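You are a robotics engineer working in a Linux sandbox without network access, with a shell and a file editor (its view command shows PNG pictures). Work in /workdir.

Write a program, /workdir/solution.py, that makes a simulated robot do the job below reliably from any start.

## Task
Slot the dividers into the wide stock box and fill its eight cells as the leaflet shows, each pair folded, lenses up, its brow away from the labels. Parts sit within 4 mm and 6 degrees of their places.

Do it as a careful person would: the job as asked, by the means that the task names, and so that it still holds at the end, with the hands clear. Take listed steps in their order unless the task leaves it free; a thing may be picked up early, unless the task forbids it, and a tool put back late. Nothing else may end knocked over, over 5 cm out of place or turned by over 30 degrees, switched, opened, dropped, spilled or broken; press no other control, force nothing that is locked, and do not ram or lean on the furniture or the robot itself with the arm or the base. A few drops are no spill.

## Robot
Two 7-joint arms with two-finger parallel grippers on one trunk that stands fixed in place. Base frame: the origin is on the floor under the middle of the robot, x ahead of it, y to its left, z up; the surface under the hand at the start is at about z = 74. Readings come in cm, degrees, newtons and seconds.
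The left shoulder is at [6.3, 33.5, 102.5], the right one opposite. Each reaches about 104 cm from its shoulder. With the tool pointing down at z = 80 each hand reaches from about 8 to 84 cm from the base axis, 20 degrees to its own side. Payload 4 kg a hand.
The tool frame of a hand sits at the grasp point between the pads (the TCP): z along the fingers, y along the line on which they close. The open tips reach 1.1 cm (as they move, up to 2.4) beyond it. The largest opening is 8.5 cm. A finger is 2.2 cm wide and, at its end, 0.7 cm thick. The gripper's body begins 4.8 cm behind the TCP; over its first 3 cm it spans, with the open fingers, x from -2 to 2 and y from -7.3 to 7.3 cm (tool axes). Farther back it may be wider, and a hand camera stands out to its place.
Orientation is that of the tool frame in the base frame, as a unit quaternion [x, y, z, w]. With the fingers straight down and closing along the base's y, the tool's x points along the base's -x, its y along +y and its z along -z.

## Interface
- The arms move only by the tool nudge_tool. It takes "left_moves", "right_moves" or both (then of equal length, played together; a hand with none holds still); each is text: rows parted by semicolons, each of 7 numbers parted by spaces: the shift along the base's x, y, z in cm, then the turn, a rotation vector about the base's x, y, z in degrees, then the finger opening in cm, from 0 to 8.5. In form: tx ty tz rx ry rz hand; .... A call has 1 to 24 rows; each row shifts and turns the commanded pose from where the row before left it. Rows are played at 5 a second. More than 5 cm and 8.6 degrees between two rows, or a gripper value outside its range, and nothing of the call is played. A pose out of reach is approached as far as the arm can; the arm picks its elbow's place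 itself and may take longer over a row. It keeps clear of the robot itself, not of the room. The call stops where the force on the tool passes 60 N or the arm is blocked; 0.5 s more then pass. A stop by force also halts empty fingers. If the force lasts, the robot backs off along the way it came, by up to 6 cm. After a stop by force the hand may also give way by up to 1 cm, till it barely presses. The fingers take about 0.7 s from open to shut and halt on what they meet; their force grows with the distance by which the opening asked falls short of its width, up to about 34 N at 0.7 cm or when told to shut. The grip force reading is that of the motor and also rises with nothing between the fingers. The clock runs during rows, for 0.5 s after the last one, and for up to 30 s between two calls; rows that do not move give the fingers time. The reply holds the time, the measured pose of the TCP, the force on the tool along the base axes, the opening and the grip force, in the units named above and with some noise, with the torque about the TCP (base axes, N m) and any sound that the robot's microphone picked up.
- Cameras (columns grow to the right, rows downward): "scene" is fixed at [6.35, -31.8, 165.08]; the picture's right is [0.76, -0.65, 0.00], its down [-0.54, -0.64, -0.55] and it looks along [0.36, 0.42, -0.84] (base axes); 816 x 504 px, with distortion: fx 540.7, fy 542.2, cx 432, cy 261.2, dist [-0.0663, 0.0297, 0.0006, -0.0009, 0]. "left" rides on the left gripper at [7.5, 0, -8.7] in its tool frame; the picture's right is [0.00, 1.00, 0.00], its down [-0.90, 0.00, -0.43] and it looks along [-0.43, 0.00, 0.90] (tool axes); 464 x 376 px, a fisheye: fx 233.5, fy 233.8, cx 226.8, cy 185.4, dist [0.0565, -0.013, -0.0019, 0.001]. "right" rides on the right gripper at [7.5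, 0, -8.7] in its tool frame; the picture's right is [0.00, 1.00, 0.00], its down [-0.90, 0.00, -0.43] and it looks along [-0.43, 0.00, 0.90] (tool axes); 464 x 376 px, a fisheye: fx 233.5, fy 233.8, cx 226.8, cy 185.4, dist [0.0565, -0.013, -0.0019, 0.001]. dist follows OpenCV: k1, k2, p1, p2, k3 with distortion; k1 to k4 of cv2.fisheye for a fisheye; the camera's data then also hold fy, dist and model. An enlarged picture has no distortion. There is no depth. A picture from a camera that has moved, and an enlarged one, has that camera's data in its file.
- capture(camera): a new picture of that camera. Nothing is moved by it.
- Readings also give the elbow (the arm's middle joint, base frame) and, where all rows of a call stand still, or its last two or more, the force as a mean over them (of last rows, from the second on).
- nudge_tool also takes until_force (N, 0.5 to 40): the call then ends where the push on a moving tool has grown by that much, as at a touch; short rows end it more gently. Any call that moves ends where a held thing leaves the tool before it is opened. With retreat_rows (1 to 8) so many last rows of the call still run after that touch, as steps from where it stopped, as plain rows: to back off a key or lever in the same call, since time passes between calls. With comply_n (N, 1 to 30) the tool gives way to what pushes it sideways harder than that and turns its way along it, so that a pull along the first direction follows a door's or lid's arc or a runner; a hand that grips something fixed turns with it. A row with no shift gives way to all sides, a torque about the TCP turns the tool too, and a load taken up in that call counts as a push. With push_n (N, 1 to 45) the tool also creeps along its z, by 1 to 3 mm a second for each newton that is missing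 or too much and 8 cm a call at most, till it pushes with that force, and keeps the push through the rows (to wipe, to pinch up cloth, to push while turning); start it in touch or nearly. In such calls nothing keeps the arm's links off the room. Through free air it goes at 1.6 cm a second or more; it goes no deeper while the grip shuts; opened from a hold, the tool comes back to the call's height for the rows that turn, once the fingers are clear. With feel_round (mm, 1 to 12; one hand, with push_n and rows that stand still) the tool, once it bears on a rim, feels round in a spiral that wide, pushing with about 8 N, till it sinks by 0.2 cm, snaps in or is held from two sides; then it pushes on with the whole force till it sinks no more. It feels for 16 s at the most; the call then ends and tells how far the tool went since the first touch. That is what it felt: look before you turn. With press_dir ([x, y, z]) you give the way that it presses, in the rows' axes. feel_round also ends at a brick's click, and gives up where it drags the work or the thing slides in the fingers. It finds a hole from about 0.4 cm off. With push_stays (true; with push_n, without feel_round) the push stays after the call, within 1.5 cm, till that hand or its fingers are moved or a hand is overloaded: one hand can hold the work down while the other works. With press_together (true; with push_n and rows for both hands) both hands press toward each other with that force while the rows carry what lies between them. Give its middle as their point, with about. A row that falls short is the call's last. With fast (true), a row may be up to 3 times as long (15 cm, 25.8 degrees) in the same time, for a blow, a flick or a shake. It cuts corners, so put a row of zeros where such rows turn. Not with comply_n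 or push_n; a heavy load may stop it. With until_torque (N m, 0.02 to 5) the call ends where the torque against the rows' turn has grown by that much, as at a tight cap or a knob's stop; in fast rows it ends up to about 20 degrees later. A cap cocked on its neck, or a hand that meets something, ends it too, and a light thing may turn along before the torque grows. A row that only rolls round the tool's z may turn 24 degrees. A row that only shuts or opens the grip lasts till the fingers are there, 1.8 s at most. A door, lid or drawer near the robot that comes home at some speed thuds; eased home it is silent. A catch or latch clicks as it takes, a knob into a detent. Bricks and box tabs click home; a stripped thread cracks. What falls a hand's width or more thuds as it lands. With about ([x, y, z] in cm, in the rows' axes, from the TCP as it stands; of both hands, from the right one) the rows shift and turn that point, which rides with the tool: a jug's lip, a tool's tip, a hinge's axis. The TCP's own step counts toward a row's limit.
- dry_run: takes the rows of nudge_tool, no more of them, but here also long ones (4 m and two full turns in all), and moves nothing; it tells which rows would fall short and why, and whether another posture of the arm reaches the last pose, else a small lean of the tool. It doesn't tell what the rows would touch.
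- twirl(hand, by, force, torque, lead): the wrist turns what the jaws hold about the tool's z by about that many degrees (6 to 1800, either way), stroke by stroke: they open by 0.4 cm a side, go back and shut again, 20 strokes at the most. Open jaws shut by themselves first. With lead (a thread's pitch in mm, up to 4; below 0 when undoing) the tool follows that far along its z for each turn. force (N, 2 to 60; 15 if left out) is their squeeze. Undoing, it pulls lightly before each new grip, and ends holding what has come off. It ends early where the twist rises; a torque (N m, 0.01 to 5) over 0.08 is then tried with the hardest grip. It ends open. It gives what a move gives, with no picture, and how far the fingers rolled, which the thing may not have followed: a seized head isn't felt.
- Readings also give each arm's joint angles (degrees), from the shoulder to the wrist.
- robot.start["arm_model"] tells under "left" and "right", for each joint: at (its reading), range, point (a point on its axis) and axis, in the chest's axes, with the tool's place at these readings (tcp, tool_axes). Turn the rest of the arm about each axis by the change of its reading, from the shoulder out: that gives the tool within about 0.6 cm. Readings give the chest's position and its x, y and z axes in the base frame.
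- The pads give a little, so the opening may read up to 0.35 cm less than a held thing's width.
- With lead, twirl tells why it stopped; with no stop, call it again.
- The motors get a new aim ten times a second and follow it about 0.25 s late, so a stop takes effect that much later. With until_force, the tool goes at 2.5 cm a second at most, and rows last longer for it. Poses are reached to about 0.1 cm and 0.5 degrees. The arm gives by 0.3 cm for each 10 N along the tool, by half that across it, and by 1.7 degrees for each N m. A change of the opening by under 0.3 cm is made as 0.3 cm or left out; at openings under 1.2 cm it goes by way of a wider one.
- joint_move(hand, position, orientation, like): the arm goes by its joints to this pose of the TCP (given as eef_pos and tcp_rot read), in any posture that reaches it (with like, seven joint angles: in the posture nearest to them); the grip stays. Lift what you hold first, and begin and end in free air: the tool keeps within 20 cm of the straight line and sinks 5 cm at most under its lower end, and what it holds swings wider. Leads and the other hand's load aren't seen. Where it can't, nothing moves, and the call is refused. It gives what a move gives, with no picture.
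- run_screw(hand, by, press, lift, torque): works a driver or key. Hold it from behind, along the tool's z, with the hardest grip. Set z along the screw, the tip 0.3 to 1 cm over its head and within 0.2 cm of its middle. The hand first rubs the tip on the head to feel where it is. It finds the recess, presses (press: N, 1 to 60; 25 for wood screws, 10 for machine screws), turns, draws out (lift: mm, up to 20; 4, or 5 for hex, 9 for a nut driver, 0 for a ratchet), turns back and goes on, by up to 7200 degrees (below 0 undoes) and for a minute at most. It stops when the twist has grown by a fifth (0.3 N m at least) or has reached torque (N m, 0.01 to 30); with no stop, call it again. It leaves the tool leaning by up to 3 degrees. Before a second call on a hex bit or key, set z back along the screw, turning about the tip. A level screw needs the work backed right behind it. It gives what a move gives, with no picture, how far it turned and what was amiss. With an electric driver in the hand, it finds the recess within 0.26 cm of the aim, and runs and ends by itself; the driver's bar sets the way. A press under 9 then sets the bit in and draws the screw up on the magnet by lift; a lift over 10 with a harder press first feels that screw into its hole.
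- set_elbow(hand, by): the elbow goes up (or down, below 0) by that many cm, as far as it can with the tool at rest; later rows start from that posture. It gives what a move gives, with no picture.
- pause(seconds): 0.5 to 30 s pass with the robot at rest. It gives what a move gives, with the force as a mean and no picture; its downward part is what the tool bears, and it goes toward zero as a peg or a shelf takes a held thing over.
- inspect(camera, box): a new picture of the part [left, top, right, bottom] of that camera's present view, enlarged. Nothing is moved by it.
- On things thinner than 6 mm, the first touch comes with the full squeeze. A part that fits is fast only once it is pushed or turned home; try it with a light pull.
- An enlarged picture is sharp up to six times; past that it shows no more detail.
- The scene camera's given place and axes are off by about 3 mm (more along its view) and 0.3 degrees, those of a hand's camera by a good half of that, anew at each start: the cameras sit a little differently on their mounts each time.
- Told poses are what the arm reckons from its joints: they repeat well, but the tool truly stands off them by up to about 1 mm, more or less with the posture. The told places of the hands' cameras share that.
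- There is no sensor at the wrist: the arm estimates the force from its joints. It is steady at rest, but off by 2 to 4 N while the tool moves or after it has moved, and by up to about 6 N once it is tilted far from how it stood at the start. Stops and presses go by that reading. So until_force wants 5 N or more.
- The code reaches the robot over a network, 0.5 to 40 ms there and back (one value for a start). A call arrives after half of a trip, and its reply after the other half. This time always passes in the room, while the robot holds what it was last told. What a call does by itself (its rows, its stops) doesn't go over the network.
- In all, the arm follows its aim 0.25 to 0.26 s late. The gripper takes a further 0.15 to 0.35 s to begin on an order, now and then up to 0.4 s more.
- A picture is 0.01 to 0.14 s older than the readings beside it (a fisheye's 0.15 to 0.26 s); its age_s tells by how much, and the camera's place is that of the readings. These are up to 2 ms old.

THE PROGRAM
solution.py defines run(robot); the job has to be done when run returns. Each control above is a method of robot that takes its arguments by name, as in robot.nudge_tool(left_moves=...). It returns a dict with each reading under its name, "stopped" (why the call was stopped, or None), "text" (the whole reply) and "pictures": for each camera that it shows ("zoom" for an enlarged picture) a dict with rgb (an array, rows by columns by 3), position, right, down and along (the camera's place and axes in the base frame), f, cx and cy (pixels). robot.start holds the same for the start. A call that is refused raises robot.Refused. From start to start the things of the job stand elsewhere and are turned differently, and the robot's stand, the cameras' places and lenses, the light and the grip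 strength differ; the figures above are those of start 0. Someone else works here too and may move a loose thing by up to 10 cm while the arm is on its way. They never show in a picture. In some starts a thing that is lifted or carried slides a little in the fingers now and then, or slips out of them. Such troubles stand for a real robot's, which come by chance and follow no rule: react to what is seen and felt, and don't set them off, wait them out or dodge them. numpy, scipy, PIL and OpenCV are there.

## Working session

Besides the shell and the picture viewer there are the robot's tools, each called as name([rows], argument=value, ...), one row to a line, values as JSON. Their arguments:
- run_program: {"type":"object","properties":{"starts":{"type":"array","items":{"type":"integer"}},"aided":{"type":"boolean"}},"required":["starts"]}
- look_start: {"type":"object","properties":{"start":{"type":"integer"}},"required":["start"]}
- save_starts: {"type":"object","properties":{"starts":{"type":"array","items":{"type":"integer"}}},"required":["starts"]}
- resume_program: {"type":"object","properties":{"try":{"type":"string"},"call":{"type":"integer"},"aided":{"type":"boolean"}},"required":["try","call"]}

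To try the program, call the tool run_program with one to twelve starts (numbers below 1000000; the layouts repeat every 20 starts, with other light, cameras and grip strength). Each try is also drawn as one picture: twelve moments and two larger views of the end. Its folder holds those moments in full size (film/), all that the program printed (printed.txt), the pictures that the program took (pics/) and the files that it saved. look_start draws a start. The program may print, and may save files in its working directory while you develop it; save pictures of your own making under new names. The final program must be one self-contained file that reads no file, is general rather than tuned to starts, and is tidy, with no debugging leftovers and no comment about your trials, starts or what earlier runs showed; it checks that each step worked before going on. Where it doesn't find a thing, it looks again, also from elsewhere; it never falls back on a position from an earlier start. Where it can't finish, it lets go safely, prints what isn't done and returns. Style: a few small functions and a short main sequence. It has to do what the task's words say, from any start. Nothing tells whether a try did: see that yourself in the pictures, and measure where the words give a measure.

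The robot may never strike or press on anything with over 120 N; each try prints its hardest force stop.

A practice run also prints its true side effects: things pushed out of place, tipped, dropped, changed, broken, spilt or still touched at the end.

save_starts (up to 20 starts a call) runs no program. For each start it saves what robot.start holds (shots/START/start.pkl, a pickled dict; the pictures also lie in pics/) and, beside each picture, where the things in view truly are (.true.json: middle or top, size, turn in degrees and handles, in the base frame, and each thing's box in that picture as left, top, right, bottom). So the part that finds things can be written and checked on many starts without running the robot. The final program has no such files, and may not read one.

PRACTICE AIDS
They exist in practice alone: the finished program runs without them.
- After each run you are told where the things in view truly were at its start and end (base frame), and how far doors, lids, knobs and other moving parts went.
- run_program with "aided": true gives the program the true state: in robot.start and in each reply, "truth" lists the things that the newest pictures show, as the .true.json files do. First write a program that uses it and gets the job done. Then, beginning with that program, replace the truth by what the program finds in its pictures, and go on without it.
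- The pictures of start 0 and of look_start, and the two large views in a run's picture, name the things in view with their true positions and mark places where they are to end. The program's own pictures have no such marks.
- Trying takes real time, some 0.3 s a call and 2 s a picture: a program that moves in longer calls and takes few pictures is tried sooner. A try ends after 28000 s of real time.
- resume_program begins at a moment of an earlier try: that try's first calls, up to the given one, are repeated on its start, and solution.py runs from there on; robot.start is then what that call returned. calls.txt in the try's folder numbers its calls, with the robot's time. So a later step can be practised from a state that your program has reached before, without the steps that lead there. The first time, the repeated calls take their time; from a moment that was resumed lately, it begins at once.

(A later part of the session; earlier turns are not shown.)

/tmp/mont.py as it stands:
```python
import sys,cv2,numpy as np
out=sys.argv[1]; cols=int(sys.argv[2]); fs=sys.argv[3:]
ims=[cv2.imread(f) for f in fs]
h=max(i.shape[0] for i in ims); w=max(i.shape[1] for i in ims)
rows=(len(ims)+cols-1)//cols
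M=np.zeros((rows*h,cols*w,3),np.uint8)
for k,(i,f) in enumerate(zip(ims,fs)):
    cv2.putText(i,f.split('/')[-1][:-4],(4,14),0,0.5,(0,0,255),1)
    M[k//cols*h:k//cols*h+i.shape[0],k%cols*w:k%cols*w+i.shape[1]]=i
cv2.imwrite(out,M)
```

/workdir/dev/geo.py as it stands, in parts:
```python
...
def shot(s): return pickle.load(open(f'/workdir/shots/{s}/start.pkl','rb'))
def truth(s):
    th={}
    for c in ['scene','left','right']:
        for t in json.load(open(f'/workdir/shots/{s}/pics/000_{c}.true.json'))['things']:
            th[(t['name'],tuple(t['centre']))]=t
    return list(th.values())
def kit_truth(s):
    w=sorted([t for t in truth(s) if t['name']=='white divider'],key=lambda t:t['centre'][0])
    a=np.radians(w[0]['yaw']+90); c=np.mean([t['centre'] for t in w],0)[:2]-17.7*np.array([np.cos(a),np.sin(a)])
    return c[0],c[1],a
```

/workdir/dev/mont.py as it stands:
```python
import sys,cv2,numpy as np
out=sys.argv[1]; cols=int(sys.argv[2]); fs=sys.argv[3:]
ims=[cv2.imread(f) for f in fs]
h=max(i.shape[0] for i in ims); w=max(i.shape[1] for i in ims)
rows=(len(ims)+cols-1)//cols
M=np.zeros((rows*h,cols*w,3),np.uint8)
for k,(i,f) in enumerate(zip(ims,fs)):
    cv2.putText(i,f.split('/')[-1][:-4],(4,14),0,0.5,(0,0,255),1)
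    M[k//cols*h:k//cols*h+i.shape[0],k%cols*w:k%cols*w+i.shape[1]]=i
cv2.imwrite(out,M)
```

```bash
cd /workdir && cat dev/e1.py; ls runs/005_start3 runs/005_start3/pics | head -60; cat shots/0/pics/*scene.true.json | head -80
```

```text
def T(h,name):
    r=h.robot.capture(camera=h.name)
    l=[t for t in r.get('truth',[]) if name in t['name']]
    print('   T',[(t['name'][:9],t['centre'],t.get('yaw'),t.get('tilt'),t.get('foot_top_z')) for t in r.get('truth',[]) if name in t['name'] or 'wide' in t['name'] or 'brown' in t['name']])
    return l[0] if l else None
def run(robot):
    L=Arm(robot,'left'); R=Arm(robot,'right')
    bx,by=35.45,-1.3
    R.go([bx+2.95,by+10,86],ori(180),1.4)
    for name,xx,yaw,cx,cy,lean in [('red sun',52.3,-4,-8.85,7.45,0),('green sun',35.7,-6,2.95,7.45,12),('yellow read',44.1,2,-2.95,-7.45,12)]:
        G=Rot.from_euler('z',yaw,degrees=True); Rg=Rot.from_euler('x',lean,degrees=True)*ori(180)
        off=np.array([-1.3,3.4,0.3 if lean==0 else -0.1])-Rg.apply([0,0,2.0])
        c=np.array([xx,-28.1,76.2]); ax=(G*Rg).apply([0,0,1]); p=c+G.apply(off)
        R.go(p+[0,0,8],G*Rg,5.7);R.go(p-3*ax,G*Rg)
        R.go(p,G*Rg,step=1,until_force=6); zoom(R,c+[0,3,1],110); T(R,name)
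        R.go(grip=0); R.go(); zoom(R,c+[0,3,1],110); T(R,name)
        R.go(p+[0,0,7],G*Rg,step=2); t=T(R,name)
        if R.w<4: R.go(grip=6); continue
        c=np.array([bx+cx,by+cy,76.6]); p=c+off
        R.go(p+[0,0,6.6],Rg); t=T(R,name)
        p[:2]+=c[:2]-t['centre'][:2]
        R.go(p+[0,0,6.6],Rg)
        r=R.go(p,Rg,step=1,until_force=6); T(R,name)
        R.go(grip=R.w+0.5);R.go(); T(R,name);zoom(R,c+[0,3,1],110)
        R.go(R.p-Rg.apply([0,0,7]),step=2); T(R,name)
    R.look([bx,by,77],30,180,20); zoom(R,[bx,by,77],140)
runs/005_start3:
calls.txt
film
film.png
pics
printed.txt
solution.py

runs/005_start3/pics:
000_left.json
000_left.png
000_right.json
000_right.png
000_scene.json
000_scene.png
004_zoom.json
004_zoom.png
005_zoom.json
005_zoom.png
006_zoom.json
006_zoom.png
007_zoom.json
007_zoom.png
008_zoom.json
008_zoom.png
009_zoom.json
009_zoom.png
010_zoom.json
010_zoom.png
012_zoom.json
012_zoom.png
013_zoom.json
013_zoom.png
015_zoom.json
015_zoom.png
016_zoom.json
016_zoom.png
019_zoom.json
019_zoom.png
021_zoom.json
021_zoom.png
022_zoom.json
022_zoom.png
023_zoom.json
023_zoom.png
024_zoom.json
024_zoom.png
025_zoom.json
025_zoom.png
030_zoom.json
030_zoom.png
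031_zoom.json
031_zoom.png
032_zoom.json
032_zoom.png
034_zoom.json
034_zoom.png
037_zoom.json
037_zoom.png
038_zoom.json
{"time_s": 0.0, "things": [{"name": "brown divider", "centre": [48.0, -24.7, 77.0], "size": [23.9, 0.3, 4.2], "yaw": 0.0, "tilt": 0, "foot_top_z": [74.9, 79.1], "box": [561, 341, 637, 413]}, {"name": "white divider", "centre": [60.1, 13.7, 77.0], "size": [32.9, 0.3, 4.2], "yaw": -90.0, "tilt": 0, "foot_top_z": [74.9, 79.1], "box": [433, 163, 546, 272]}, {"name": "brown divider", "centre": [48.0, -28.2, 77.0], "size": [23.9, 0.3, 4.2], "yaw": 0.0, "tilt": 0, "foot_top_z": [74.9, 79.1], "box": [624, 354, 653, 382]}, {"name": "white divider", "centre": [63.2, 13.7, 77.0], "size": [32.9, 0.3, 4.2], "yaw": -90.0, "tilt": 0, "foot_top_z": [74.9, 79.1], "box": [443, 157, 557, 263]}, {"name": "brown divider", "centre": [48.0, -31.7, 77.0], "size": [23.9, 0.3, 4.2], "yaw": 0.0, "tilt": 0, "foot_top_z": [74.9, 79.1]}, {"name": "white divider", "centre": [66.3, 13.7, 77.0], "size": [32.9, 0.3, 4.2], "yaw": -90.0, "tilt": 0, "foot_top_z": [74.9, 79.1], "box": [454, 150, 568, 255]}, {"name": "red sunglasses", "centre": [62.3, -13.1, 76.2], "size": [13.7, 4.4, 1.6], "yaw": -94.0, "tilt": 5, "foot_top_z": [74.8, 77.6], "box": [565, 267, 608, 323]}, {"name": "yellow sunglasses", "centre": [37.4, 40.5, 76.2], "size": [13.7, 4.4, 1.6], "yaw": -94.0, "tilt": 5, "foot_top_z": [74.8, 77.6], "box": [302, 173, 346, 218]}, {"name": "green sunglasses", "centre": [45.7, -13.1, 76.2], "size": [13.7, 4.4, 1.6], "yaw": -96.0, "tilt": 5, "foot_top_z": [74.8, 77.6], "box": [504, 316, 562, 380]}, {"name": "blue sunglasses", "centre": [54.0, 40.5, 76.2], "size": [13.7, 4.4, 1.6], "yaw": -96.0, "tilt": 5, "foot_top_z": [74.8, 77.6], "box": [364, 138, 406, 180]}, {"name": "red reading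 glasses", "centre": [62.4, 40.5, 76.2], "size": [13.7, 3.5, 1.6], "yaw": -85.0, "tilt": 5, "foot_top_z": [74.8, 77.5], "box": [391, 124, 437, 160]}, {"name": "yellow reading glasses", "centre": [54.1, -13.1, 76.2], "size": [13.7, 3.5, 1.6], "yaw": -88.0, "tilt": 5, "foot_top_z": [74.8, 77.5], "box": [535, 293, 595, 348]}, {"name": "green reading glasses", "centre": [45.8, 40.5, 76.2], "size": [13.7, 3.5, 1.6], "yaw": -88.0, "tilt": 5, "foot_top_z": [74.8, 77.5], "box": [334, 157, 378, 197]}, {"name": "blue reading glasses", "centre": [37.5, -13.1, 76.2], "size": [13.7, 3.5, 1.6], "yaw": -85.0, "tilt": 5, "foot_top_z": [74.8, 77.5], "box": [469, 348, 533, 407]}, {"name": "right temple arm", "centre": [54.6, -12.5, 75.7], "moves": "turns", "axis": [-1.0, -0.03, -0.04], "pivot": [54.9, -6.3, 76.3], "now": 87.6, "shut_open": [88.0, 0.0], "box": [537, 297, 580, 352]}, {"name": "left temple arm", "centre": [54.6, -13.5, 75.1], "moves": "turns", "axis": [1.0, 0.03, 0.04], "pivot": [55.4, -19.7, 75.1], "now": 85.0, "shut_open": [85.0, 0.0], "box": [531, 309, 592, 348]}]}
```

View /workdir/start0/pics/000_scene.png

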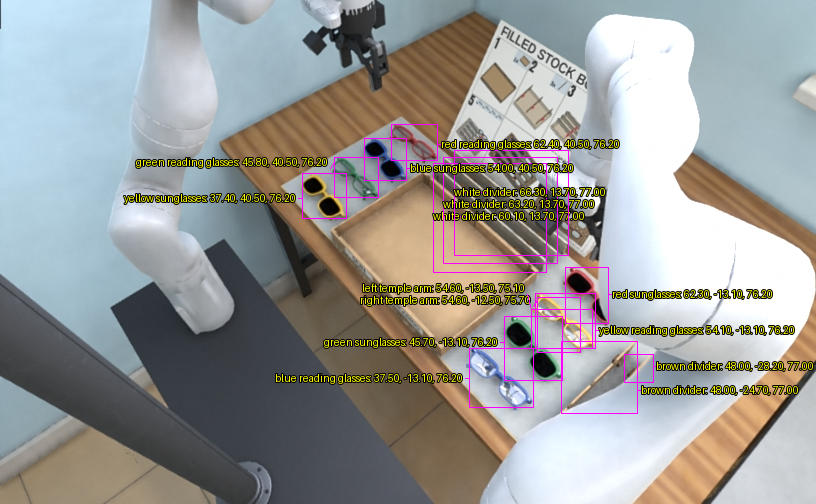

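```bash
cd /workdir && ls runs/009_start3/pics/*.png runs/006_start3/pics/*.png | tr '\n' ' '; python dev/mont.py /tmp/m.png 4 $(ls runs/009_start3/pics/*zoom.png | tail -8); cat runs/009_start3/pics/$(ls runs/009_start3/pics | grep json | tail -1)
```

```text
runs/006_start3/pics/000_left.png runs/006_start3/pics/000_right.png runs/006_start3/pics/000_scene.png runs/006_start3/pics/011_right.png runs/006_start3/pics/013_left.png runs/006_start3/pics/020_right.png runs/006_start3/pics/029_left.png runs/006_start3/pics/035_right.png runs/006_start3/pics/042_left.png runs/006_start3/pics/048_right.png runs/006_start3/pics/054_right.png runs/006_start3/pics/062_right.png runs/006_start3/pics/074_right.png runs/006_start3/pics/086_right.png runs/006_start3/pics/090_zoom.png runs/006_start3/pics/093_zoom.png runs/006_start3/pics/095_right.png runs/006_start3/pics/098_right.png runs/006_start3/pics/100_right.png runs/006_start3/pics/105_right.png runs/006_start3/pics/108_zoom.png runs/006_start3/pics/111_zoom.png runs/006_start3/pics/114_right.png runs/006_start3/pics/116_right.png runs/006_start3/pics/118_right.png runs/006_start3/pics/123_right.png runs/006_start3/pics/126_zoom.png runs/006_start3/pics/129_zoom.png runs/006_start3/pics/131_right.png runs/006_start3/pics/134_right.png runs/006_start3/pics/136_right.png runs/006_start3/pics/140_right.png runs/006_start3/pics/144_zoom.png runs/006_start3/pics/147_zoom.png runs/006_start3/pics/150_right.png runs/006_start3/pics/152_right.png runs/006_start3/pics/154_right.png runs/006_start3/pics/158_right.png runs/006_start3/pics/161_zoom.png runs/009_start3/pics/093_zoom.png runs/009_start3/pics/094_right.png runs/009_start3/pics/097_zoom.png runs/009_start3/pics/098_right.png runs/009_start3/pics/101_right.png runs/009_start3/pics/103_right.png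 runs/009_start3/pics/107_right.png runs/009_start3/pics/110_right.png runs/009_start3/pics/111_zoom.png runs/009_start3/pics/113_right.png runs/009_start3/pics/118_zoom.png runs/009_start3/pics/119_right.png runs/009_start3/pics/122_zoom.png runs/009_start3/pics/123_right.png runs/009_start3/pics/125_right.png runs/009_start3/pics/128_right.png runs/009_start3/pics/131_right.png runs/009_start3/pics/134_right.png runs/009_start3/pics/135_zoom.png runs/009_start3/pics/138_right.png runs/009_start3/pics/142_zoom.png runs/009_start3/pics/143_right.png runs/009_start3/pics/146_zoom.png runs/009_start3/pics/147_right.png runs/009_start3/pics/150_right.png runs/009_start3/pics/152_right.png runs/009_start3/pics/155_right.png runs/009_start3/pics/158_right.png runs/009_start3/pics/159_zoom.png runs/009_start3/pics/162_right.png runs/009_start3/pics/164_zoom.png {"position": [38.52, -1.23, 106.71], "right": [0.0003, -1.0, 0.0003], "down": [-0.9947, -0.0003, 0.1033], "along": [-0.1033, -0.0003, -0.9947], "f": 304.4, "cx": 233.5, "cy": 234.8, "age_s": 0.207}
```

View /tmp/m.png

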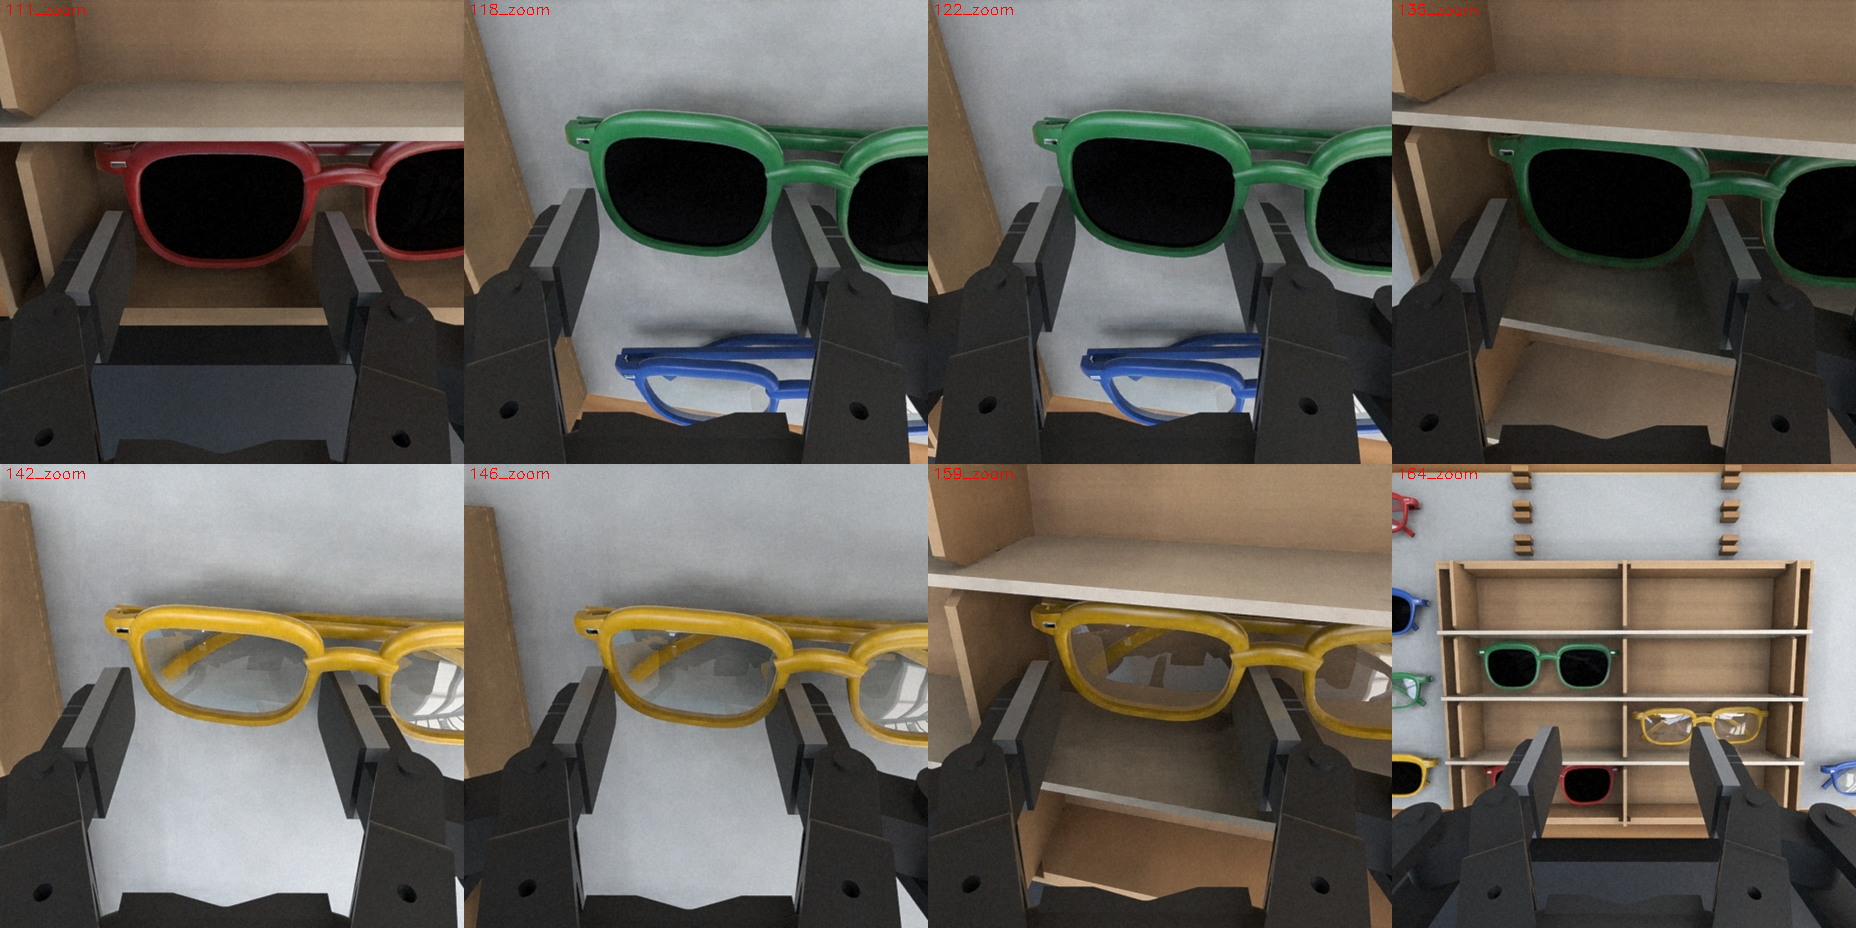

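```bash
cd /workdir && P=runs/006_start3/pics; python dev/mont.py /tmp/m.png 4 $P/011_right.png $P/013_left.png $P/020_right.png $P/035_right.png $P/048_right.png $P/054_right.png $P/062_right.png $P/074_right.png; sed -n 1,30p runs/006_start3/calls.txt | cut -c1-200; python - <<'E'
import sys; sys.path.insert(0,'dev')
from geo import *
for s in range(20):
    x,y,a=kit_truth(s); R=np.array([[np.cos(a),-np.sin(a)],[np.sin(a),np.cos(a)]]); W=lambda u,v:np.array([x,y])+R@[u,v]
    d=lambda p,sg:np.hypot(p[0]-6.3,p[1]-sg*33.5)
    st=shot(s)
    print(s,'%.1f %.1f %.0f'%(x,y,np.degrees(a)),'R->leftgroove %.1f'%d(W(0,14.9),-1),'L->brown1 %.1f'%d(W(2.5,-38.4),1),'R->farleftcell %.1f'%d(W(7.6,10.9),-1),'R->2ndleft %.1f'%d(W(1.7,10.9),-1),'L->farright %.1f'%d(W(7.6,-4),1),'white3 %.1f %.1f'%(d(W(20.8,0),1),d(W(20.8,0),-1)), np.round(st['pictures']['scene']['position']), st['left_eef_pos'],st['right_eef_pos'])
E
```

```text
1 7.8 s joint_move
2 15.2 s joint_move
3 18.1 s nudge_tool
4 19.7 s nudge_tool
5 20.8 s nudge_tool
6 21.9 s nudge_tool
7 23.2 s nudge_tool
8 23.3 s capture
9 25.8 s nudge_tool
10 25.8 s capture
11 26.7 s nudge_tool
12 29.2 s nudge_tool
13 30.7 s nudge_tool
14 31.7 s nudge_tool
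15 31.8 s capture
16 35.2 s nudge_tool
17 37.1 s nudge_tool
18 38.4 s nudge_tool
19 39.7 s nudge_tool
20 41.4 s nudge_tool
21 45.1 s nudge_tool
22 45.1 s capture
23 46.2 s nudge_tool
24 48.7 s nudge_tool
25 50.1 s nudge_tool
26 51.0 s nudge_tool
27 51.0 s capture
28 54.8 s nudge_tool
29 55.9 s nudge_tool
30 57.0 s nudge_tool
0 45.5 13.7 0 R->leftgroove 73.4 L->brown1 71.6 R->farleftcell 74.6 R->2ndleft 71.1 L->farright 52.5 white3 63.2 76.3 [  6. -32. 165.] [50.82, 39.98, 101.81] [53.47, -9.35, 100.48]
1 50.5 -1.3 0 R->leftgroove 64.6 L->brown1 86.8 R->farleftcell 67.4 R->2ndleft 63.0 L->farright 64.7 white3 73.7 72.5 [ -14. -104.  211.] [44.47, 11.46, 106.01] [47.62, -26.18, 104.74]
2 35.5 3.7 0 R->leftgroove 59.7 L->brown1 75.2 R->farleftcell 60.6 R->2ndleft 57.2 L->farright 50.0 white3 58.2 62.3 [ 14. -71. 146.] [48.89, 23.73, 101.43] [43.65, -14.43, 107.97]
3 35.5 -1.3 0 R->leftgroove 55.4 L->brown1 79.8 R->farleftcell 56.7 R->2ndleft 53.0 L->farright 53.5 white3 60.9 59.5 [ 13.  -2. 180.] [42.66, 17.15, 108.47] [41.0, -20.88, 109.19]
4 44.5 -2.3 12 R->leftgroove 57.6 L->brown1 87.6 R->farleftcell 61.3 R->2ndleft 56.5 L->farright 60.1 white3 66.5 68.4 [ 24.  -1. 184.] [49.08, 23.4, 99.87] [53.14, -24.67, 100.8]
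5 50.5 -6.3 0 R->leftgroove 61.0 L->brown1 91.1 R->farleftcell 64.3 R->2ndleft 59.7 L->farright 67.8 white3 76.2 70.5 [  14. -110.  162.] [45.09, 9.08, 109.78] [47.21, -26.98, 102.54]
6 45.5 3.7 0 R->leftgroove 65.2 L->brown1 79.9 R->farleftcell 67.1 R->2ndleft 63.1 L->farright 57.7 white3 67.0 70.6 [ 23. -94. 178.] [48.76, 23.98, 103.91] [44.27, -12.5, 107.51]
7 45.5 8.7 0 R->leftgroove 69.3 L->brown1 75.7 R->farleftcell 70.8 R->2ndleft 67.0 L->farright 55.0 white3 64.9 73.4 [ 21.   7. 179.] [46.08, 28.81, 107.36] [52.97, -12.09, 100.64]
8 45.5 8.7 0 R->leftgroove 69.3 L->brown1 75.7 R->farleftcell 70.8 R->2ndleft 67.0 L->farright 55.0 white3 64.9 73.4 [ 20. -62. 150.] [46.34, 28.51, 106.43] [44.67, -10.96, 105.51]
9 50.5 -1.3 0 R->leftgroove 64.6 L->brown1 86.8 R->farleftcell 67.4 R->2ndleft 63.0 L->farright 64.7 white3 73.7 72.5 [ 32. -78. 145.] [50.45, 20.15, 101.71] [46.77, -27.64, 102.3]
10 45.5 -1.3 0 R->leftgroove 61.3 L->brown1 84.2 R->farleftcell 63.6 R->2ndleft 59.4 L->farright 60.8 white3 69.4 68.1 [ -15. -120.  195.] [43.7, 14.31, 105.91] [54.87, -30.33, 99.11]
11 55.5 13.7 0 R->leftgroove 79.2 L->brown1 77.8 R->farleftcell 81.3 R->2ndleft 77.2 L->farright 61.6 white3 72.7 84.4 [ 22. -46. 155.] [47.98, 33.06, 104.33] [44.66, -11.04, 105.17]
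12 40.5 3.7 0 R->leftgroove 62.3 L->brown1 77.4 R->farleftcell 63.7 R->2ndleft 60.0 L->farright 53.8 white3 62.6 66.4 [ 21.   8. 181.] [54.06, 31.64, 99.51] [51.33, -17.8, 103.03]
13 45.5 -1.3 0 R->leftgroove 61.3 L->brown1 84.2 R->farleftcell 63.6 R->2ndleft 59.4 L->farright 60.8 white3 69.4 68.1 [ 34. -61. 164.] [44.48, 11.58, 108.73] [50.08, -21.01, 104.31]
14 35.5 3.7 0 R->leftgroove 59.7 L->brown1 75.2 R->farleftcell 60.6 R->2ndleft 57.2 L->farright 50.0 white3 58.2 62.3 [  4.  -3. 177.] [42.44, 17.76, 109.81] [49.07, -23.4, 99.88]
15 49.5 -7.3 12 R->leftgroove 57.1 L->brown1 94.6 R->farleftcell 61.7 R->2ndleft 56.5 L->farright 67.2 white3 73.3 70.5 [ -6.  28. 149.] [51.5, 17.41, 100.57] [48.09, -25.49, 102.14]
16 55.5 3.7 0 R->leftgroove 71.7 L->brown1 85.6 R->farleftcell 74.4 R->2ndleft 70.0 L->farright 66.1 white3 76.1 79.3 [ 33.  27. 212.] [51.34, 17.83, 104.64] [49.36, -22.74, 102.01]
17 45.5 -1.3 0 R->leftgroove 61.3 L->brown1 84.2 R->farleftcell 63.6 R->2ndleft 59.4 L->farright 60.8 white3 69.4 68.1 [  2. -74. 138.] [50.89, 19.02, 101.93] [43.01, -16.24, 108.76]
18 40.5 8.7 0 R->leftgroove 66.6 L->brown1 73.1 R->farleftcell 67.6 R->2ndleft 64.1 L->farright 50.8 white3 60.3 69.3 [-43. -93. 198.] [50.9, 36.69, 103.65] [51.85, -16.21, 100.33]
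19 50.5 8.7 0 R->leftgroove 72.2 L->brown1 78.6 R->farleftcell 74.2 R->2ndleft 70.2 L->farright 59.3 white3 69.6 77.5 [ 16.  39. 208.] [47.59, 26.34, 104.98] [52.24, -15.0, 103.32]
```

View /tmp/m.png

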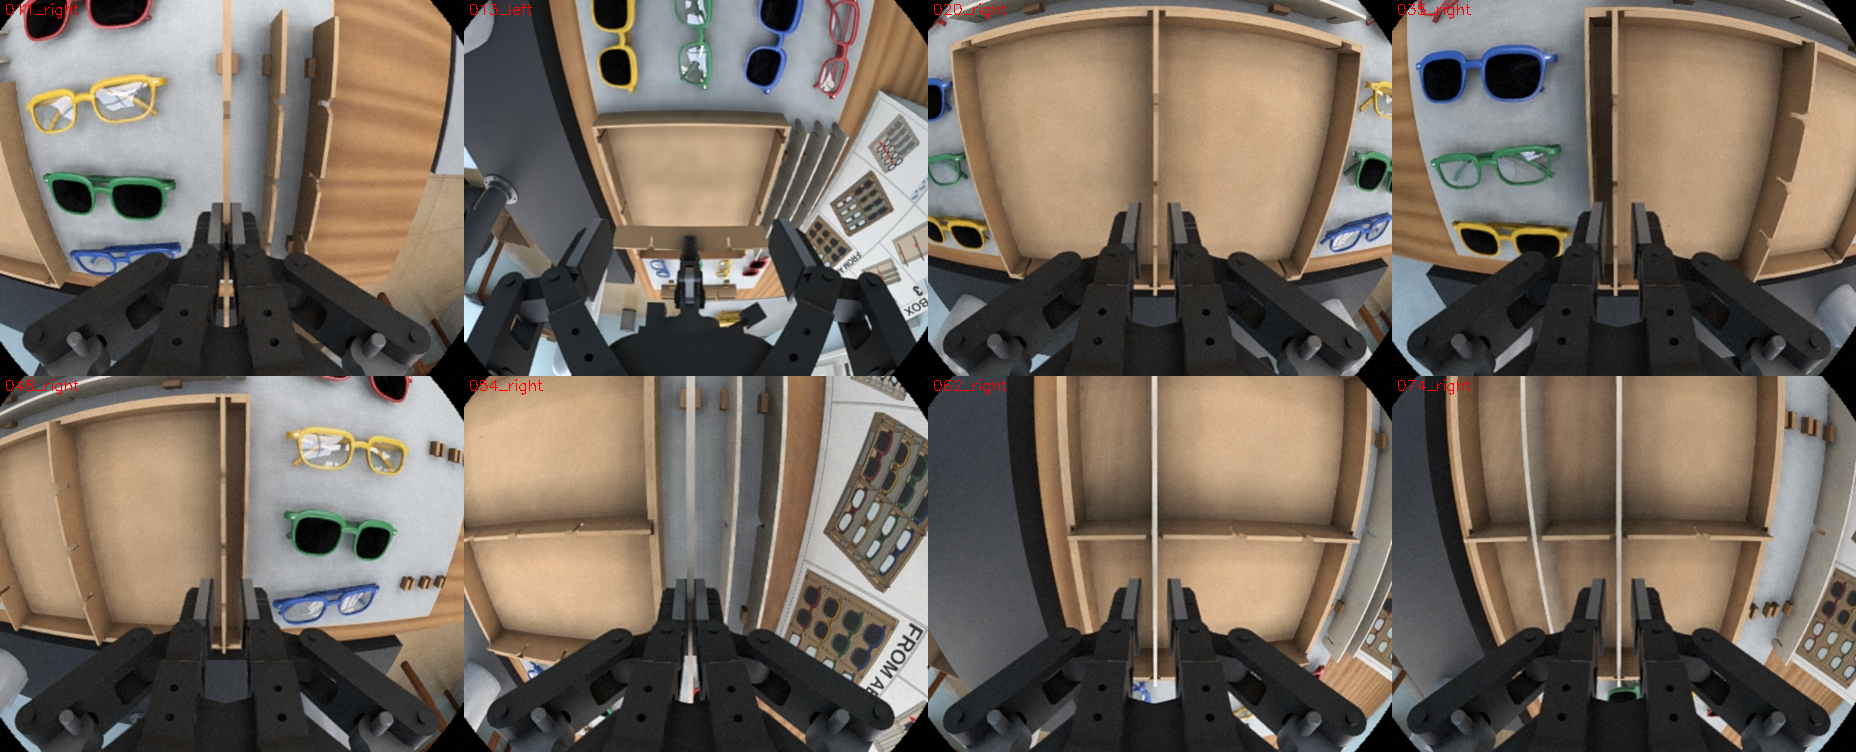

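```bash
cd /workdir && python - <<'E'
import sys; sys.path.insert(0,'dev')
from geo import *
st=shot(0)
for k,v in st['arm_model']['right'].items(): print(k,v)
print([k for k in st])
names=set()
for s in range(20):
    for t in truth(s):
        names.add(t['name'])
        if 'leaf' in t['name'] or 'stand' in t['name'] or 'sheet' in t['name']: print(s,t)
print(names)
E
sed -n 1,12p runs/009_start3/printed.txt | cut -c1-600; ls runs/009_start3/pics | head
```

```text
at [9.26, 35.76, -32.42, 69.52, 18.68, 79.69, 139.99]
range [[-175.0, 175.0], [-126.0, 126.0], [-175.0, 175.0], [2.0, 145.0], [-175.0, 175.0], [-117.0, 117.0], [-175.0, 175.0]]
point [[6.0, -33.0, -12.84], [6.09, -33.53, 0.0], [18.32, -32.18, 17.07], [30.1, -29.72, 34.34], [45.46, -16.06, 30.83], [53.44, -9.35, 28.94], [53.46, -9.35, 12.19]]
axis [[0.0, 0.0, 1.0], [-0.161, 0.987, 0.0], [-0.5768, -0.0941, -0.8114], [-0.5652, 0.7631, 0.3133], [-0.7543, -0.6319, 0.1783], [-0.6424, 0.7664, -0.0018], [-0.0017, 0.001, 1.0]]
slides [False, False, False, False, False, False, False]
tcp [53.48, -9.37, -2.01]
tool_axes [[-1.0, 0.0007, -0.0017], [0.0007, 1.0, -0.001], [0.0017, -0.001, -1.0]]
['stopped', 'text', 't', 'left_eef_pos', 'left_tcp_rot', 'left_ft_force', 'left_torque', 'left_gripper_width', 'left_gripper_force', 'left_joint angles', 'left_elbow', 'right_eef_pos', 'right_tcp_rot', 'right_ft_force', 'right_torque', 'right_gripper_width', 'right_gripper_force', 'right_joint angles', 'right_elbow', 'chest position', 'chest axes', 'pictures', 'arm_model']
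{'red reading glasses', 'green reading glasses', 'blue sunglasses', 'right temple arm', 'yellow sunglasses', 'left temple arm', 'brown divider', 'blue reading glasses', 'green sunglasses', 'white divider', 'red sunglasses', 'yellow reading glasses'}
right t 110.5 to [38.4  8.7 86. ] err [ 0.02 -0.04 -0.14] [-0.11  0.23 -0.46] F [-0.2  0.8  0. ] T [-0.15  0.1   0.15] w 1.4 0.1 J [42.5, 41.4, -16.1, 84.2, 12.6, 56.4, -62.3] real 2.5
right t 112.8 to [ 51.24 -24.62  86.5 ] err [-0.   -0.05  0.09] [ 0.46 -0.02  0.45] F [-0.8  0.7  0.6] T [0.04 0.08 0.04] w 5.76 0.1 J [-0.9, 33.3, -16.3, 98.7, 11.2, 49.6, -23.8] real 2.0
right t 113.7 to [ 51.24 -24.62  81.5 ] err [ 0.06  0.06 -0.02] [-0.35 -0.1  -0.13] F [0.5 0.3 1. ] T [0.01 0.09 0.08] w 5.76 0.0 J [1.4, 38.1, -13.9, 101.3, 13.2, 42.1, -26.4] real 1.7
right t 115.5 to [ 51.24 -24.62  78.5 ] err [-0.03  0.04 -0.02] [-0.35 -0.22 -0.13] F [-0.1 -1.   1.3] T [0.14 0.2  0.12] w 5.76 0.0 J [2.3, 41.1, -12.5, 102.8, 14.2, 37.5, -27.3] real 1.5
   T [('brown div', [35.4, -1.3, 77.4], 0.0, 0, [75.3, 79.5]), ('brown div', [35.4, 13.6, 77.4], 0.0, 0, [75.3, 79.5]), ('brown div', [35.5, -16.2, 77.4], 0.0, 0, [75.3, 79.5]), ('red sungl', [52.3, -28.1, 76.2], -94.0, 5, [74.8, 77.6])]
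right t 117.4 to [ 51.21 -24.58  78.48] err [ 0.01 -0.02  0.05] [0.12 0.11 0.11] F [ 0.2 -0.9  4. ] T [-0.02  0.16  0.1 ] w 5.08 41.0 J [2.1, 41.1, -12.7, 102.6, 14.1, 37.7, -27.0] real 3.1
right t 118.1 to [ 51.22 -24.6   78.53] err [-0.01  0.    0.  ] [0. 0. 0.] F [ 0.2 -0.8  4.2] T [-0.04  0.15  0.1 ] w 5.08 40.5 J [2.1, 41.1, -12.7, 102.6, 14.1, 37.7, -27.0] real 1.6
   T [('brown div', [35.4, -1.3, 77.4], 0.0, 0, [75.3, 79.5]), ('brown div', [35.4, 13.6, 77.4], 0.0, 0, [75.3, 79.5]), ('brown div', [35.5, -16.2, 77.4], 0.0, 0, [75.3, 79.5]), ('red sungl', [52.3, -28.0, 76.2], -94.0, 5, [74.8, 77.6])]
right t 119.5 to [ 51.24 -24.62  85.5 ] err [-0.    0.01 -0.01] [-0.   -0.   -0.01] F [0.2 0.4 1.9] T [ 0.03  0.22 -0.03] w 5.08 40.7 J [0.4, 34.1, -14.9, 99.3, 11.2, 48.0, -24.5] real 2.4
   T [('brown div', [35.4, -1.3, 77.4], 0.0, 0, [75.3, 79.5]), ('brown div', [35.4, 13.6, 77.4], 0.0, 0, [75.3, 79.5]), ('brown div', [35.5, -16.2, 77.4], 0.0, 0, [75.3, 79.5]), ('red sungl', [52.4, -28.0, 83.1], -94.0, 5, [81.7, 84.5])]
right t 122.2 to [25.3   9.55 85.5 ] err [0.01 0.11 0.01] [ 0.34 -0.11 -0.11] F [ 0.1 -0.2  0. ] T [0.12 0.07 0.18] w 5.08 40.1 J [55.1, 34.9, -15.7, 98.1, 11.8, 48.3, -76.0] real 3.0
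   T [('brown div', [35.4, -1.3, 77.4], 0.0, 0, [75.3, 79.5]), ('brown div', [35.4, 13.6, 77.4], 0.0, 0, [75.3, 79.5]), ('brown div', [35.5, -16.2, 77.4], 0.0, 0, [75.3, 79.5]), ('red sungl', [26.6, 6.3, 83.1], -90.0, 5, [81.6, 84.5])]
093_zoom.json
093_zoom.png
094_right.json
094_right.png
097_zoom.json
097_zoom.png
098_right.json
098_right.png
101_right.json
101_right.png
```

```bash
cd /workdir && df -h . | tail -1 && cat > dev/core.py <<'E'
import cv2
import numpy as np
from scipy.spatial.transform import Rotation as Rot

SIDE = {'left': 1, 'right': -1}
WRIST = 31.0


def frame(x=0.0, y=0.0, z=0.0, yaw=0.0, pitch=0.0, roll=0.0):
    T = np.eye(4)
    T[:3, :3] = Rot.from_euler('ZYX', [yaw, pitch, roll], degrees=True).as_matrix()
    T[:3, 3] = x, y, z
    return T


def apply(T, points):
    return np.asarray(points, float) @ T[:3, :3].T + T[:3, 3]


def yaw_of(T):
    return np.degrees(np.arctan2(T[1, 0], T[0, 0]))


def wrap(angle):
    return (angle + 180) % 360 - 180


inv = np.linalg.inv
DOWN = frame(roll=180)


def tip_length(opening):
    return np.interp(opening, [1.4, 3.0, 5.3, 8.5], [2.4, 2.3, 2.03, 1.1])


class Hand:
    def __init__(self, robot, name):
        self.robot, self.name, self.side = robot, name, SIDE[name]
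        self.shoulder = np.array([6.3, 33.5 * self.side, 102.5])
        self.read(robot.start)
        self.opening = min(self.width, 8.5)

    def read(self, reply):
        self.pose = np.eye(4)
        self.pose[:3, :3] = Rot.from_quat(reply[self.name + '_tcp_rot']).as_matrix()
        self.pose[:3, 3] = reply[self.name + '_eef_pos']
        self.width = reply[self.name + '_gripper_width']
        self.reply = reply

    def bearing(self, T):
        wrist = apply(T, [0, 0, -WRIST]) - self.shoulder
        return np.degrees(np.arctan2(wrist[1], wrist[0]))

    def twist(self, T):
        across = np.degrees(np.arctan2(T[0, 1], -T[1, 1]))
        return wrap(across - self.bearing(T))

    def stretch(self, T):
        return np.linalg.norm(apply(T, [0, 0, -WRIST]) - self.shoulder)

    def reaches(self, T):
        return 27 < self.stretch(T) < 71.8 and abs(self.twist(T)) < 160

    def rows(self, A, B, step):
        spin = self.twist(B) + self.bearing(B) - self.twist(A) - self.bearing(A)
        start = Rot.from_matrix(A[:3, :3])
        rest = (Rot.from_matrix(B[:3, :3]) * (Rot.from_euler('z', spin, degrees=True) * start).inv()).as_rotvec()
        shift = B[:3, 3] - A[:3, 3]
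        n = int(np.ceil(max(1, np.linalg.norm(shift) / step, (abs(spin) + np.degrees(np.linalg.norm(rest))) / 8)))
        turns = [Rot.from_rotvec(rest * t) * Rot.from_euler('z', spin * t, degrees=True) for t in np.linspace(0, 1, n + 1)]
        return [[*shift / n, *(b * a.inv()).as_rotvec(degrees=True), self.opening] for a, b in zip(turns, turns[1:])]

    def play(self, rows, **limits):
        for i in range(0, len(rows), 24):
            text = '; '.join(' '.join('%.4f' % v for v in row) for row in rows[i:i + 24])
            self.read(self.robot.nudge_tool(**{self.name + '_moves': text}, **limits))
            if self.reply['stopped']:
                return False
        return True

    def go(self, *poses, step=4.0, **limits):
        rows = [row for A, B in zip((self.pose,) + poses, poses) for row in self.rows(A, B, step)]
        return self.play(rows, **limits)

    def settle(self, T):
        return self.go(T, T)

    def grip(self, opening):
        self.opening = opening
        self.play([[0] * 6 + [opening]] * 3)

    def swing(self, T):
        like = [self.bearing(T), 30, 0, 90, 0, 60, self.twist(T)]
        like = [like[0] * -self.side] + like[1:6] + [like[6] * -self.side]
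        self.read(self.robot.joint_move(hand=self.name, position=T[:3, 3].tolist(), like=[float(a) for a in like],
                                        orientation=Rot.from_matrix(T[:3, :3]).as_quat().tolist()))
E
cat > dev/aided.py <<'E'

import pickle, time
LOG = []
def snap(h, tag, box=None):
    r = h.robot.capture(camera=h.name) if box is None else h.robot.inspect(camera=h.name, box=box)
    pic = dict(r['pictures'][h.name if box is None else 'zoom'])
    pic['png'] = cv2.imencode('.png', pic.pop('rgb')[:, :, ::-1])[1]
    LOG.append(dict(tag=tag, hand=h.name, pic=pic, tool=h.pose.copy(), width=h.width, truth=r.get('truth', []), t=r['t']))
    return r.get('truth', [])
def zoom(h, tag, P, half):
    d = apply(inv(h.pose), P) - [7.5, 0, -8.7]
    x, y, z = d[1], d @ [-0.901, 0, -0.433], d @ [-0.433, 0, 0.901]
    r = np.hypot(x, y); th = np.arctan2(r, z); th *= 1 + 0.0565 * th ** 2
    u, v = np.clip(226.8 + 233.5 * th * x / r, half, 463 - half), np.clip(185.4 + 233.5 * th * y / r, half, 375 - half)
    return snap(h, tag, [int(u - half), int(v - half), int(u + half), int(v + half)])
def find(truth, name, near=None):
    l = [t for t in truth if t['name'] == name]
    if near is not None: l.sort(key=lambda t: np.linalg.norm(np.array(t['centre']) - near))
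    return l[0] if l else None
def show(t): return None if t is None else (t['centre'], t['yaw'], t['tilt'], t['foot_top_z'])
def state(h): 
    r = h.reply
    return 'w %.2f F %s J %s el %s %s' % (h.width, r[h.name + '_ft_force'], np.round(r[h.name + '_joint angles']).astype(int).tolist(), np.round(r[h.name + '_elbow']).astype(int).tolist(), r['stopped'] or '')
def up(T, dz): return frame(z=dz) @ T
def view(target, dist, yaw=0, pitch=20):
    T = frame(yaw=yaw, pitch=-pitch) @ DOWN
    T[:3, 3] = np.array(target) - apply(T, np.array([7.5, 0, -8.7]) + dist * np.array([-0.433, 0, 0.901]))
    return T
def park_pose(h): return frame(34, 36 * h.side, 108) @ DOWN
def mv(h, *p, **k):
    ok = h.go(*p, **k)
    if not ok and not k.get('until_force'): print('  !!STOP', h.name, h.pose[:3, 3], state(h))
    return ok
class W: box = None; active = None; known = {}
def use(h):
    if W.active not in (None, h):
        o = W.active; mv(o, up(o.pose, max(0, 95 - o.pose[2, 3])), park_pose(o))
    W.active = h
def note(truth):
    b = find(truth, 'wide stock box')
    if b:
        T = frame(b['centre'][0], b['centre'][1], 75.3, (b['yaw'] + 45) % 90 - 45)
        if W.box is not None and np.linalg.norm(T - W.box) > 0.15: print('  box moved', np.round(W.box[:2, 3], 1), '->', show(b))
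        W.box = T
    for t in truth:
        if 'glasses' in t['name']:
            o = W.known.get(t['name'])
            if o and t['name'] != W.cur and np.linalg.norm(np.array(o['centre']) - t['centre']) > 0.35: print('  MOVED', t['name'], show(o), '->', show(t))
            W.known[t['name']] = t
    return truth
def divider_grasps(kind):
    for pitch in (15, 25, 5, 35):
        for off in ((0, -3, -6, -8.8) if kind == 'brown' else (3, -3, 6, -6, -9)):
            for yaw in (0, 180):
                yield frame(yaw=yaw) @ frame(off, 0, -1.4, pitch=-pitch) @ DOWN @ frame(z=-2.4)
def do_divider(hands, kind, guess, seat_local):
    name = kind + ' divider'; W.cur = name
    for attempt in range(3):
        seat = W.box @ seat_local
        hands = sorted(hands, key=lambda h: h is not W.active)
        opts = [(h, G) for G in divider_grasps(kind) for h in hands if all(h.reaches(T) and abs(h.twist(T)) < 110 for T in (guess @ G, seat @ G, up(guess @ G, 9), up(seat @ G, 7)))]
        h, G = opts[0]; use(h)
        h.opening = 1.5
        mv(h, up(h.pose, max(0, 92 - h.pose[2, 3])), up(guess @ G, 11), up(guess @ G, 9)); h.settle(up(guess @ G, 9))
        t = find(note(snap(h, 'hover ' + name)), name, guess[:3, 3] - [0, 0, 2.1])
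        T = frame(*t['centre'][:2], t['foot_top_z'][1], yaw_of(guess) + (t['yaw'] - yaw_of(guess) + 90) % 180 - 90)
        if np.linalg.norm(T[:3, 3] - guess[:3, 3]) > 0.5: print('  MOVED', name, guess[:3, 3], show(t))
        if t['tilt'] > 5: print('  FLAT', show(t)); return
        mv(h, up(T @ G, 2.2)); h.settle(up(T @ G, 2.2))
        if not mv(h, T @ G, step=1, until_force=7): print('  touch on pick', state(h))
        h.grip(0)
        def rel(tag):
            t = find(note(snap(h, tag + ' ' + name)), name, (h.pose @ inv(G))[:3, 3] - [0, 0, 2.1]); E = h.pose @ inv(G)
            if t is None: print('  ', tag, 'not listed'); return
            d = apply(inv(E), t['centre']) + [0, 0, 2.1]
            if np.linalg.norm(d) > 0.22 or t['tilt'] > 0.9: print('  SLID', tag, np.round(d, 2), show(t), state(h))
            return t
        rel('gripped')
        ok = mv(h, up(T @ G, 6.3), step=2); rel('lifted')
        ok = ok and mv(h, up(seat @ G, 5.9)); ok and h.settle(up(seat @ G, 5.9)); t = rel('carried')
        if not ok or h.width < 0.15:
            h.robot.pause(seconds=1.5); h.opening = 1.5; mv(h, up(h.pose, 12)); tr = snap(h, 'lost ' + name)
            print('  LOST', name, [show(t) for t in tr if t['name'] == name]); return
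        seat = W.box @ seat_local
        d = (h.pose @ inv(G))[:3, 3] - t['centre']; d[2] = 0
        P = frame(*d) @ seat @ G
        mv(h, up(P, 4.8)); h.settle(up(P, 4.8))
        mv(h, up(P, -0.3), step=0.6, until_force=8)
        dz = h.pose[2, 3] - P[2, 3]; rel('lowered'); s = state(h)
        h.grip(1.4); mv(h, up(h.pose, 10), step=3)
        t = find(note(snap(h, 'after ' + name)), name, seat[:3, 3] - [0, 0, 2.1])
        print(name, h.name, 'dz %.2f' % dz, 'err', np.round(apply(inv(W.box @ seat_local), t['centre']) + [0, 0, 2.1], 1), t['tilt'], s[:70])
        return
def glasses_grasps():
    for lean in (12, 18):
        for flip in (0, 180):
            for side in (1, -1):
                yield frame(-1.3, 3.4 * side, -0.1 if side > 0 else -0.5, roll=(lean if side > 0 else 5 - lean)) @ frame(yaw=flip) @ DOWN @ frame(z=-2.0)
def gpose(t): return frame(*t['centre'], t['yaw'] + 90)
def do_glasses(hands, name, cell_local):
    W.cur = name
    for attempt in range(4):
        t = W.known[name]; T = gpose(t); cell = W.box @ cell_local
        if abs(t['tilt'] - 5) > 12: print('  SKIP tilted', name, show(t)); return
        hands = sorted(hands, key=lambda h: h is not W.active)
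        opts = [(h, G) for G in glasses_grasps() for h in hands if all(h.reaches(X) for X in (T @ G, cell @ G, up(T @ G, 8), up(cell @ G, 7)))]
        if not opts: print('  SKIP reach', name); return
        h, G = opts[0]; use(h); h.opening = 5.7
        mv(h, up(h.pose, max(0, 90 - h.pose[2, 3])), up(T @ G, 11), up(T @ G, 8)); h.settle(up(T @ G, 8))
        note(snap(h, 'hover ' + name)); t = find(note(zoom(h, 'hoverzoom ' + name, T[:3, 3], 115)), name)
        if t is None: print('  GONE', name); return
        if np.linalg.norm(gpose(t)[:3, 3] - T[:3, 3]) > 0.5: print('  MOVED(cur)', name, T[:3, 3], show(t)); continue
        T = gpose(t); P = T @ G
        mv(h, P @ frame(z=-2.8)); h.settle(P @ frame(z=-2.8))
        if not mv(h, P, step=1, until_force=7): print('  touch on pick', state(h))
        h.grip(0)
        def rel(tag):
            E = h.pose @ inv(G); t = find(note(zoom(h, tag + ' ' + name, E[:3, 3], 170)), name)
            if t is None: print('  ', tag, 'not listed'); return
            d = apply(inv(E), t['centre']); a = wrap(t['yaw'] + 90 - yaw_of(E))
            if np.linalg.norm(d) > 0.3 or abs(t['tilt'] - 5) > 2 or abs(a) > 2: print('  SLID', tag, np.round(d, 2), 'yaw %.1f' % a, show(t), state(h))
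            return t
        rel('gripped')
        if h.width < 4.5: print('  MISSED', state(h)); h.grip(5.7); mv(h, up(h.pose, 10)); note(snap(h, 'missed')); continue
        ok = mv(h, up(P, 82.6 - T[2, 3]), step=2); rel('lifted')
        ok = ok and mv(h, up(cell @ G, 6)); ok and h.settle(up(cell @ G, 6)); note(snap(h, 'carriedwide ' + name)); t = rel('carried')
        if not ok or h.width < 4:
            h.robot.pause(seconds=1.5); h.opening = 5.7; mv(h, up(h.pose, 12)); tr = note(snap(h, 'lost ' + name))
            print('  LOST', name, show(find(tr, name))); continue
        cell = W.box @ cell_local
        P = cell @ inv(gpose(t)) @ h.pose
        mv(h, up(P, 4.6)); h.settle(up(P, 4.6))
        mv(h, up(P, -0.1), step=0.8, until_force=6); dz = h.pose[2, 3] - P[2, 3]; rel('lowered'); s = state(h)
        h.grip(h.width + 0.5); mv(h, h.pose @ frame(z=-4), up(h.pose @ frame(z=-4), 6), step=2)
        t = find(note(zoom(h, 'after ' + name, cell[:3, 3], 115)), name)
        print(name, h.name, 'dz %.2f' % dz, 'err', np.round(apply(inv(W.box @ cell_local), t['centre']), 1), 'yaw', t['yaw'], t['tilt'], s[:70])
        return
def main(robot):
    L, R = hands = [Hand(robot, n) for n in ('left', 'right')]
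    W.cur = None; W.box = None; W.active = None; W.known = {}
    for h in hands: h.swing(frame(38, 22 * h.side, 112, pitch=-20) @ DOWN); h.grip(8.5)
    for h in hands:
        note(snap(h, 'survey'))
        for b in ([40, 0, 250, 210], [214, 0, 424, 210], [40, 90, 250, 300], [214, 90, 424, 300]): note(snap(h, 'surveyzoom', b))
    for h in hands: mv(h, park_pose(h))
    if W.box is None:
        w = sorted([t for e in LOG for t in e['truth'] if t['name'] == 'white divider'], key=lambda t: t['centre'][0])[0]
        W.box = frame(*w['centre'][:2], 75.3, w['yaw'] + 90) @ frame(-14.6)
    for h in hands:
        use(h)
        for yaw, pitch, dist, at in ((0, 20, 34, -4), (75 * -h.side, 20, 32, 0), (100 * h.side, 10, 30, 0), (0, 0, 22, 0)):
            T = view(apply(W.box, [at, 0, 3]), dist, yaw, pitch)
            if not h.reaches(T): print('  view out of reach', h.name, yaw, h.stretch(T), h.twist(T)); continue
            mv(h, T); h.settle(T); note(snap(h, 'calib'))
    kit = W.box.copy(); print('box', np.round(kit[:2, 3], 1), yaw_of(kit))
    for y, to in ((-38.4, 14.9), (-41.9, 0), (-45.4, -14.9)): do_divider(hands, 'brown', kit @ frame(2.5, y, 3.8), frame(0, to, 4.2))
    for x, to in ((14.6, -5.9), (17.7, 0), (20.8, 5.9)): do_divider(hands, 'white', kit @ frame(x, 0, 3.8, 90), frame(to, 0, 4.2, 90))
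    for kind, y in (('sunglasses', 7.45), ('reading glasses', -7.45)):
        for colour, x in zip(('blue', 'green', 'yellow', 'red'), (8.85, 2.95, -2.95, -8.85)):
            if colour + ' ' + kind not in W.known: print('  UNSEEN', colour, kind); continue
            do_glasses(hands, colour + ' ' + kind, frame(x, y, 1.3))
    h = W.active; T = view(apply(W.box, [-4, 0, 3]), 30); mv(h, T); h.settle(T); snap(h, 'final'); use(None)
def run(robot):
    LOG.clear()
    try: main(robot)
    finally: pickle.dump(LOG, open('log.pkl', 'wb'))
E
cat dev/core.py dev/aided.py > solution.py && python -c "
exec(open('solution.py').read())
print(DOWN, Rot.from_matrix(DOWN[:3,:3]).as_quat())
print((Rot.from_euler('z',180,degrees=True)*Rot.from_quat([0,1,0,0])).as_matrix().round(2))
print(view([45,0,78],30,0,25.6).round(2))"
```

```text
/dev/vda        252G  1.6G   80G   2% /
[[ 1.0000000e+00  0.0000000e+00  0.0000000e+00  0.0000000e+00]
 [ 0.0000000e+00 -1.0000000e+00 -1.2246468e-16  0.0000000e+00]
 [ 0.0000000e+00  1.2246468e-16 -1.0000000e+00  0.0000000e+00]
 [ 0.0000000e+00  0.0000000e+00  0.0000000e+00  1.0000000e+00]] [1.000000e+00 0.000000e+00 0.000000e+00 6.123234e-17]
[[ 1. -0.  0.]
 [-0. -1.  0.]
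 [-0.  0. -1.]]
[[ 0.9  -0.    0.43 42.03]
 [ 0.   -1.   -0.    0.  ]
 [ 0.43  0.   -0.9  96.9 ]
 [ 0.    0.    0.    1.  ]]
```

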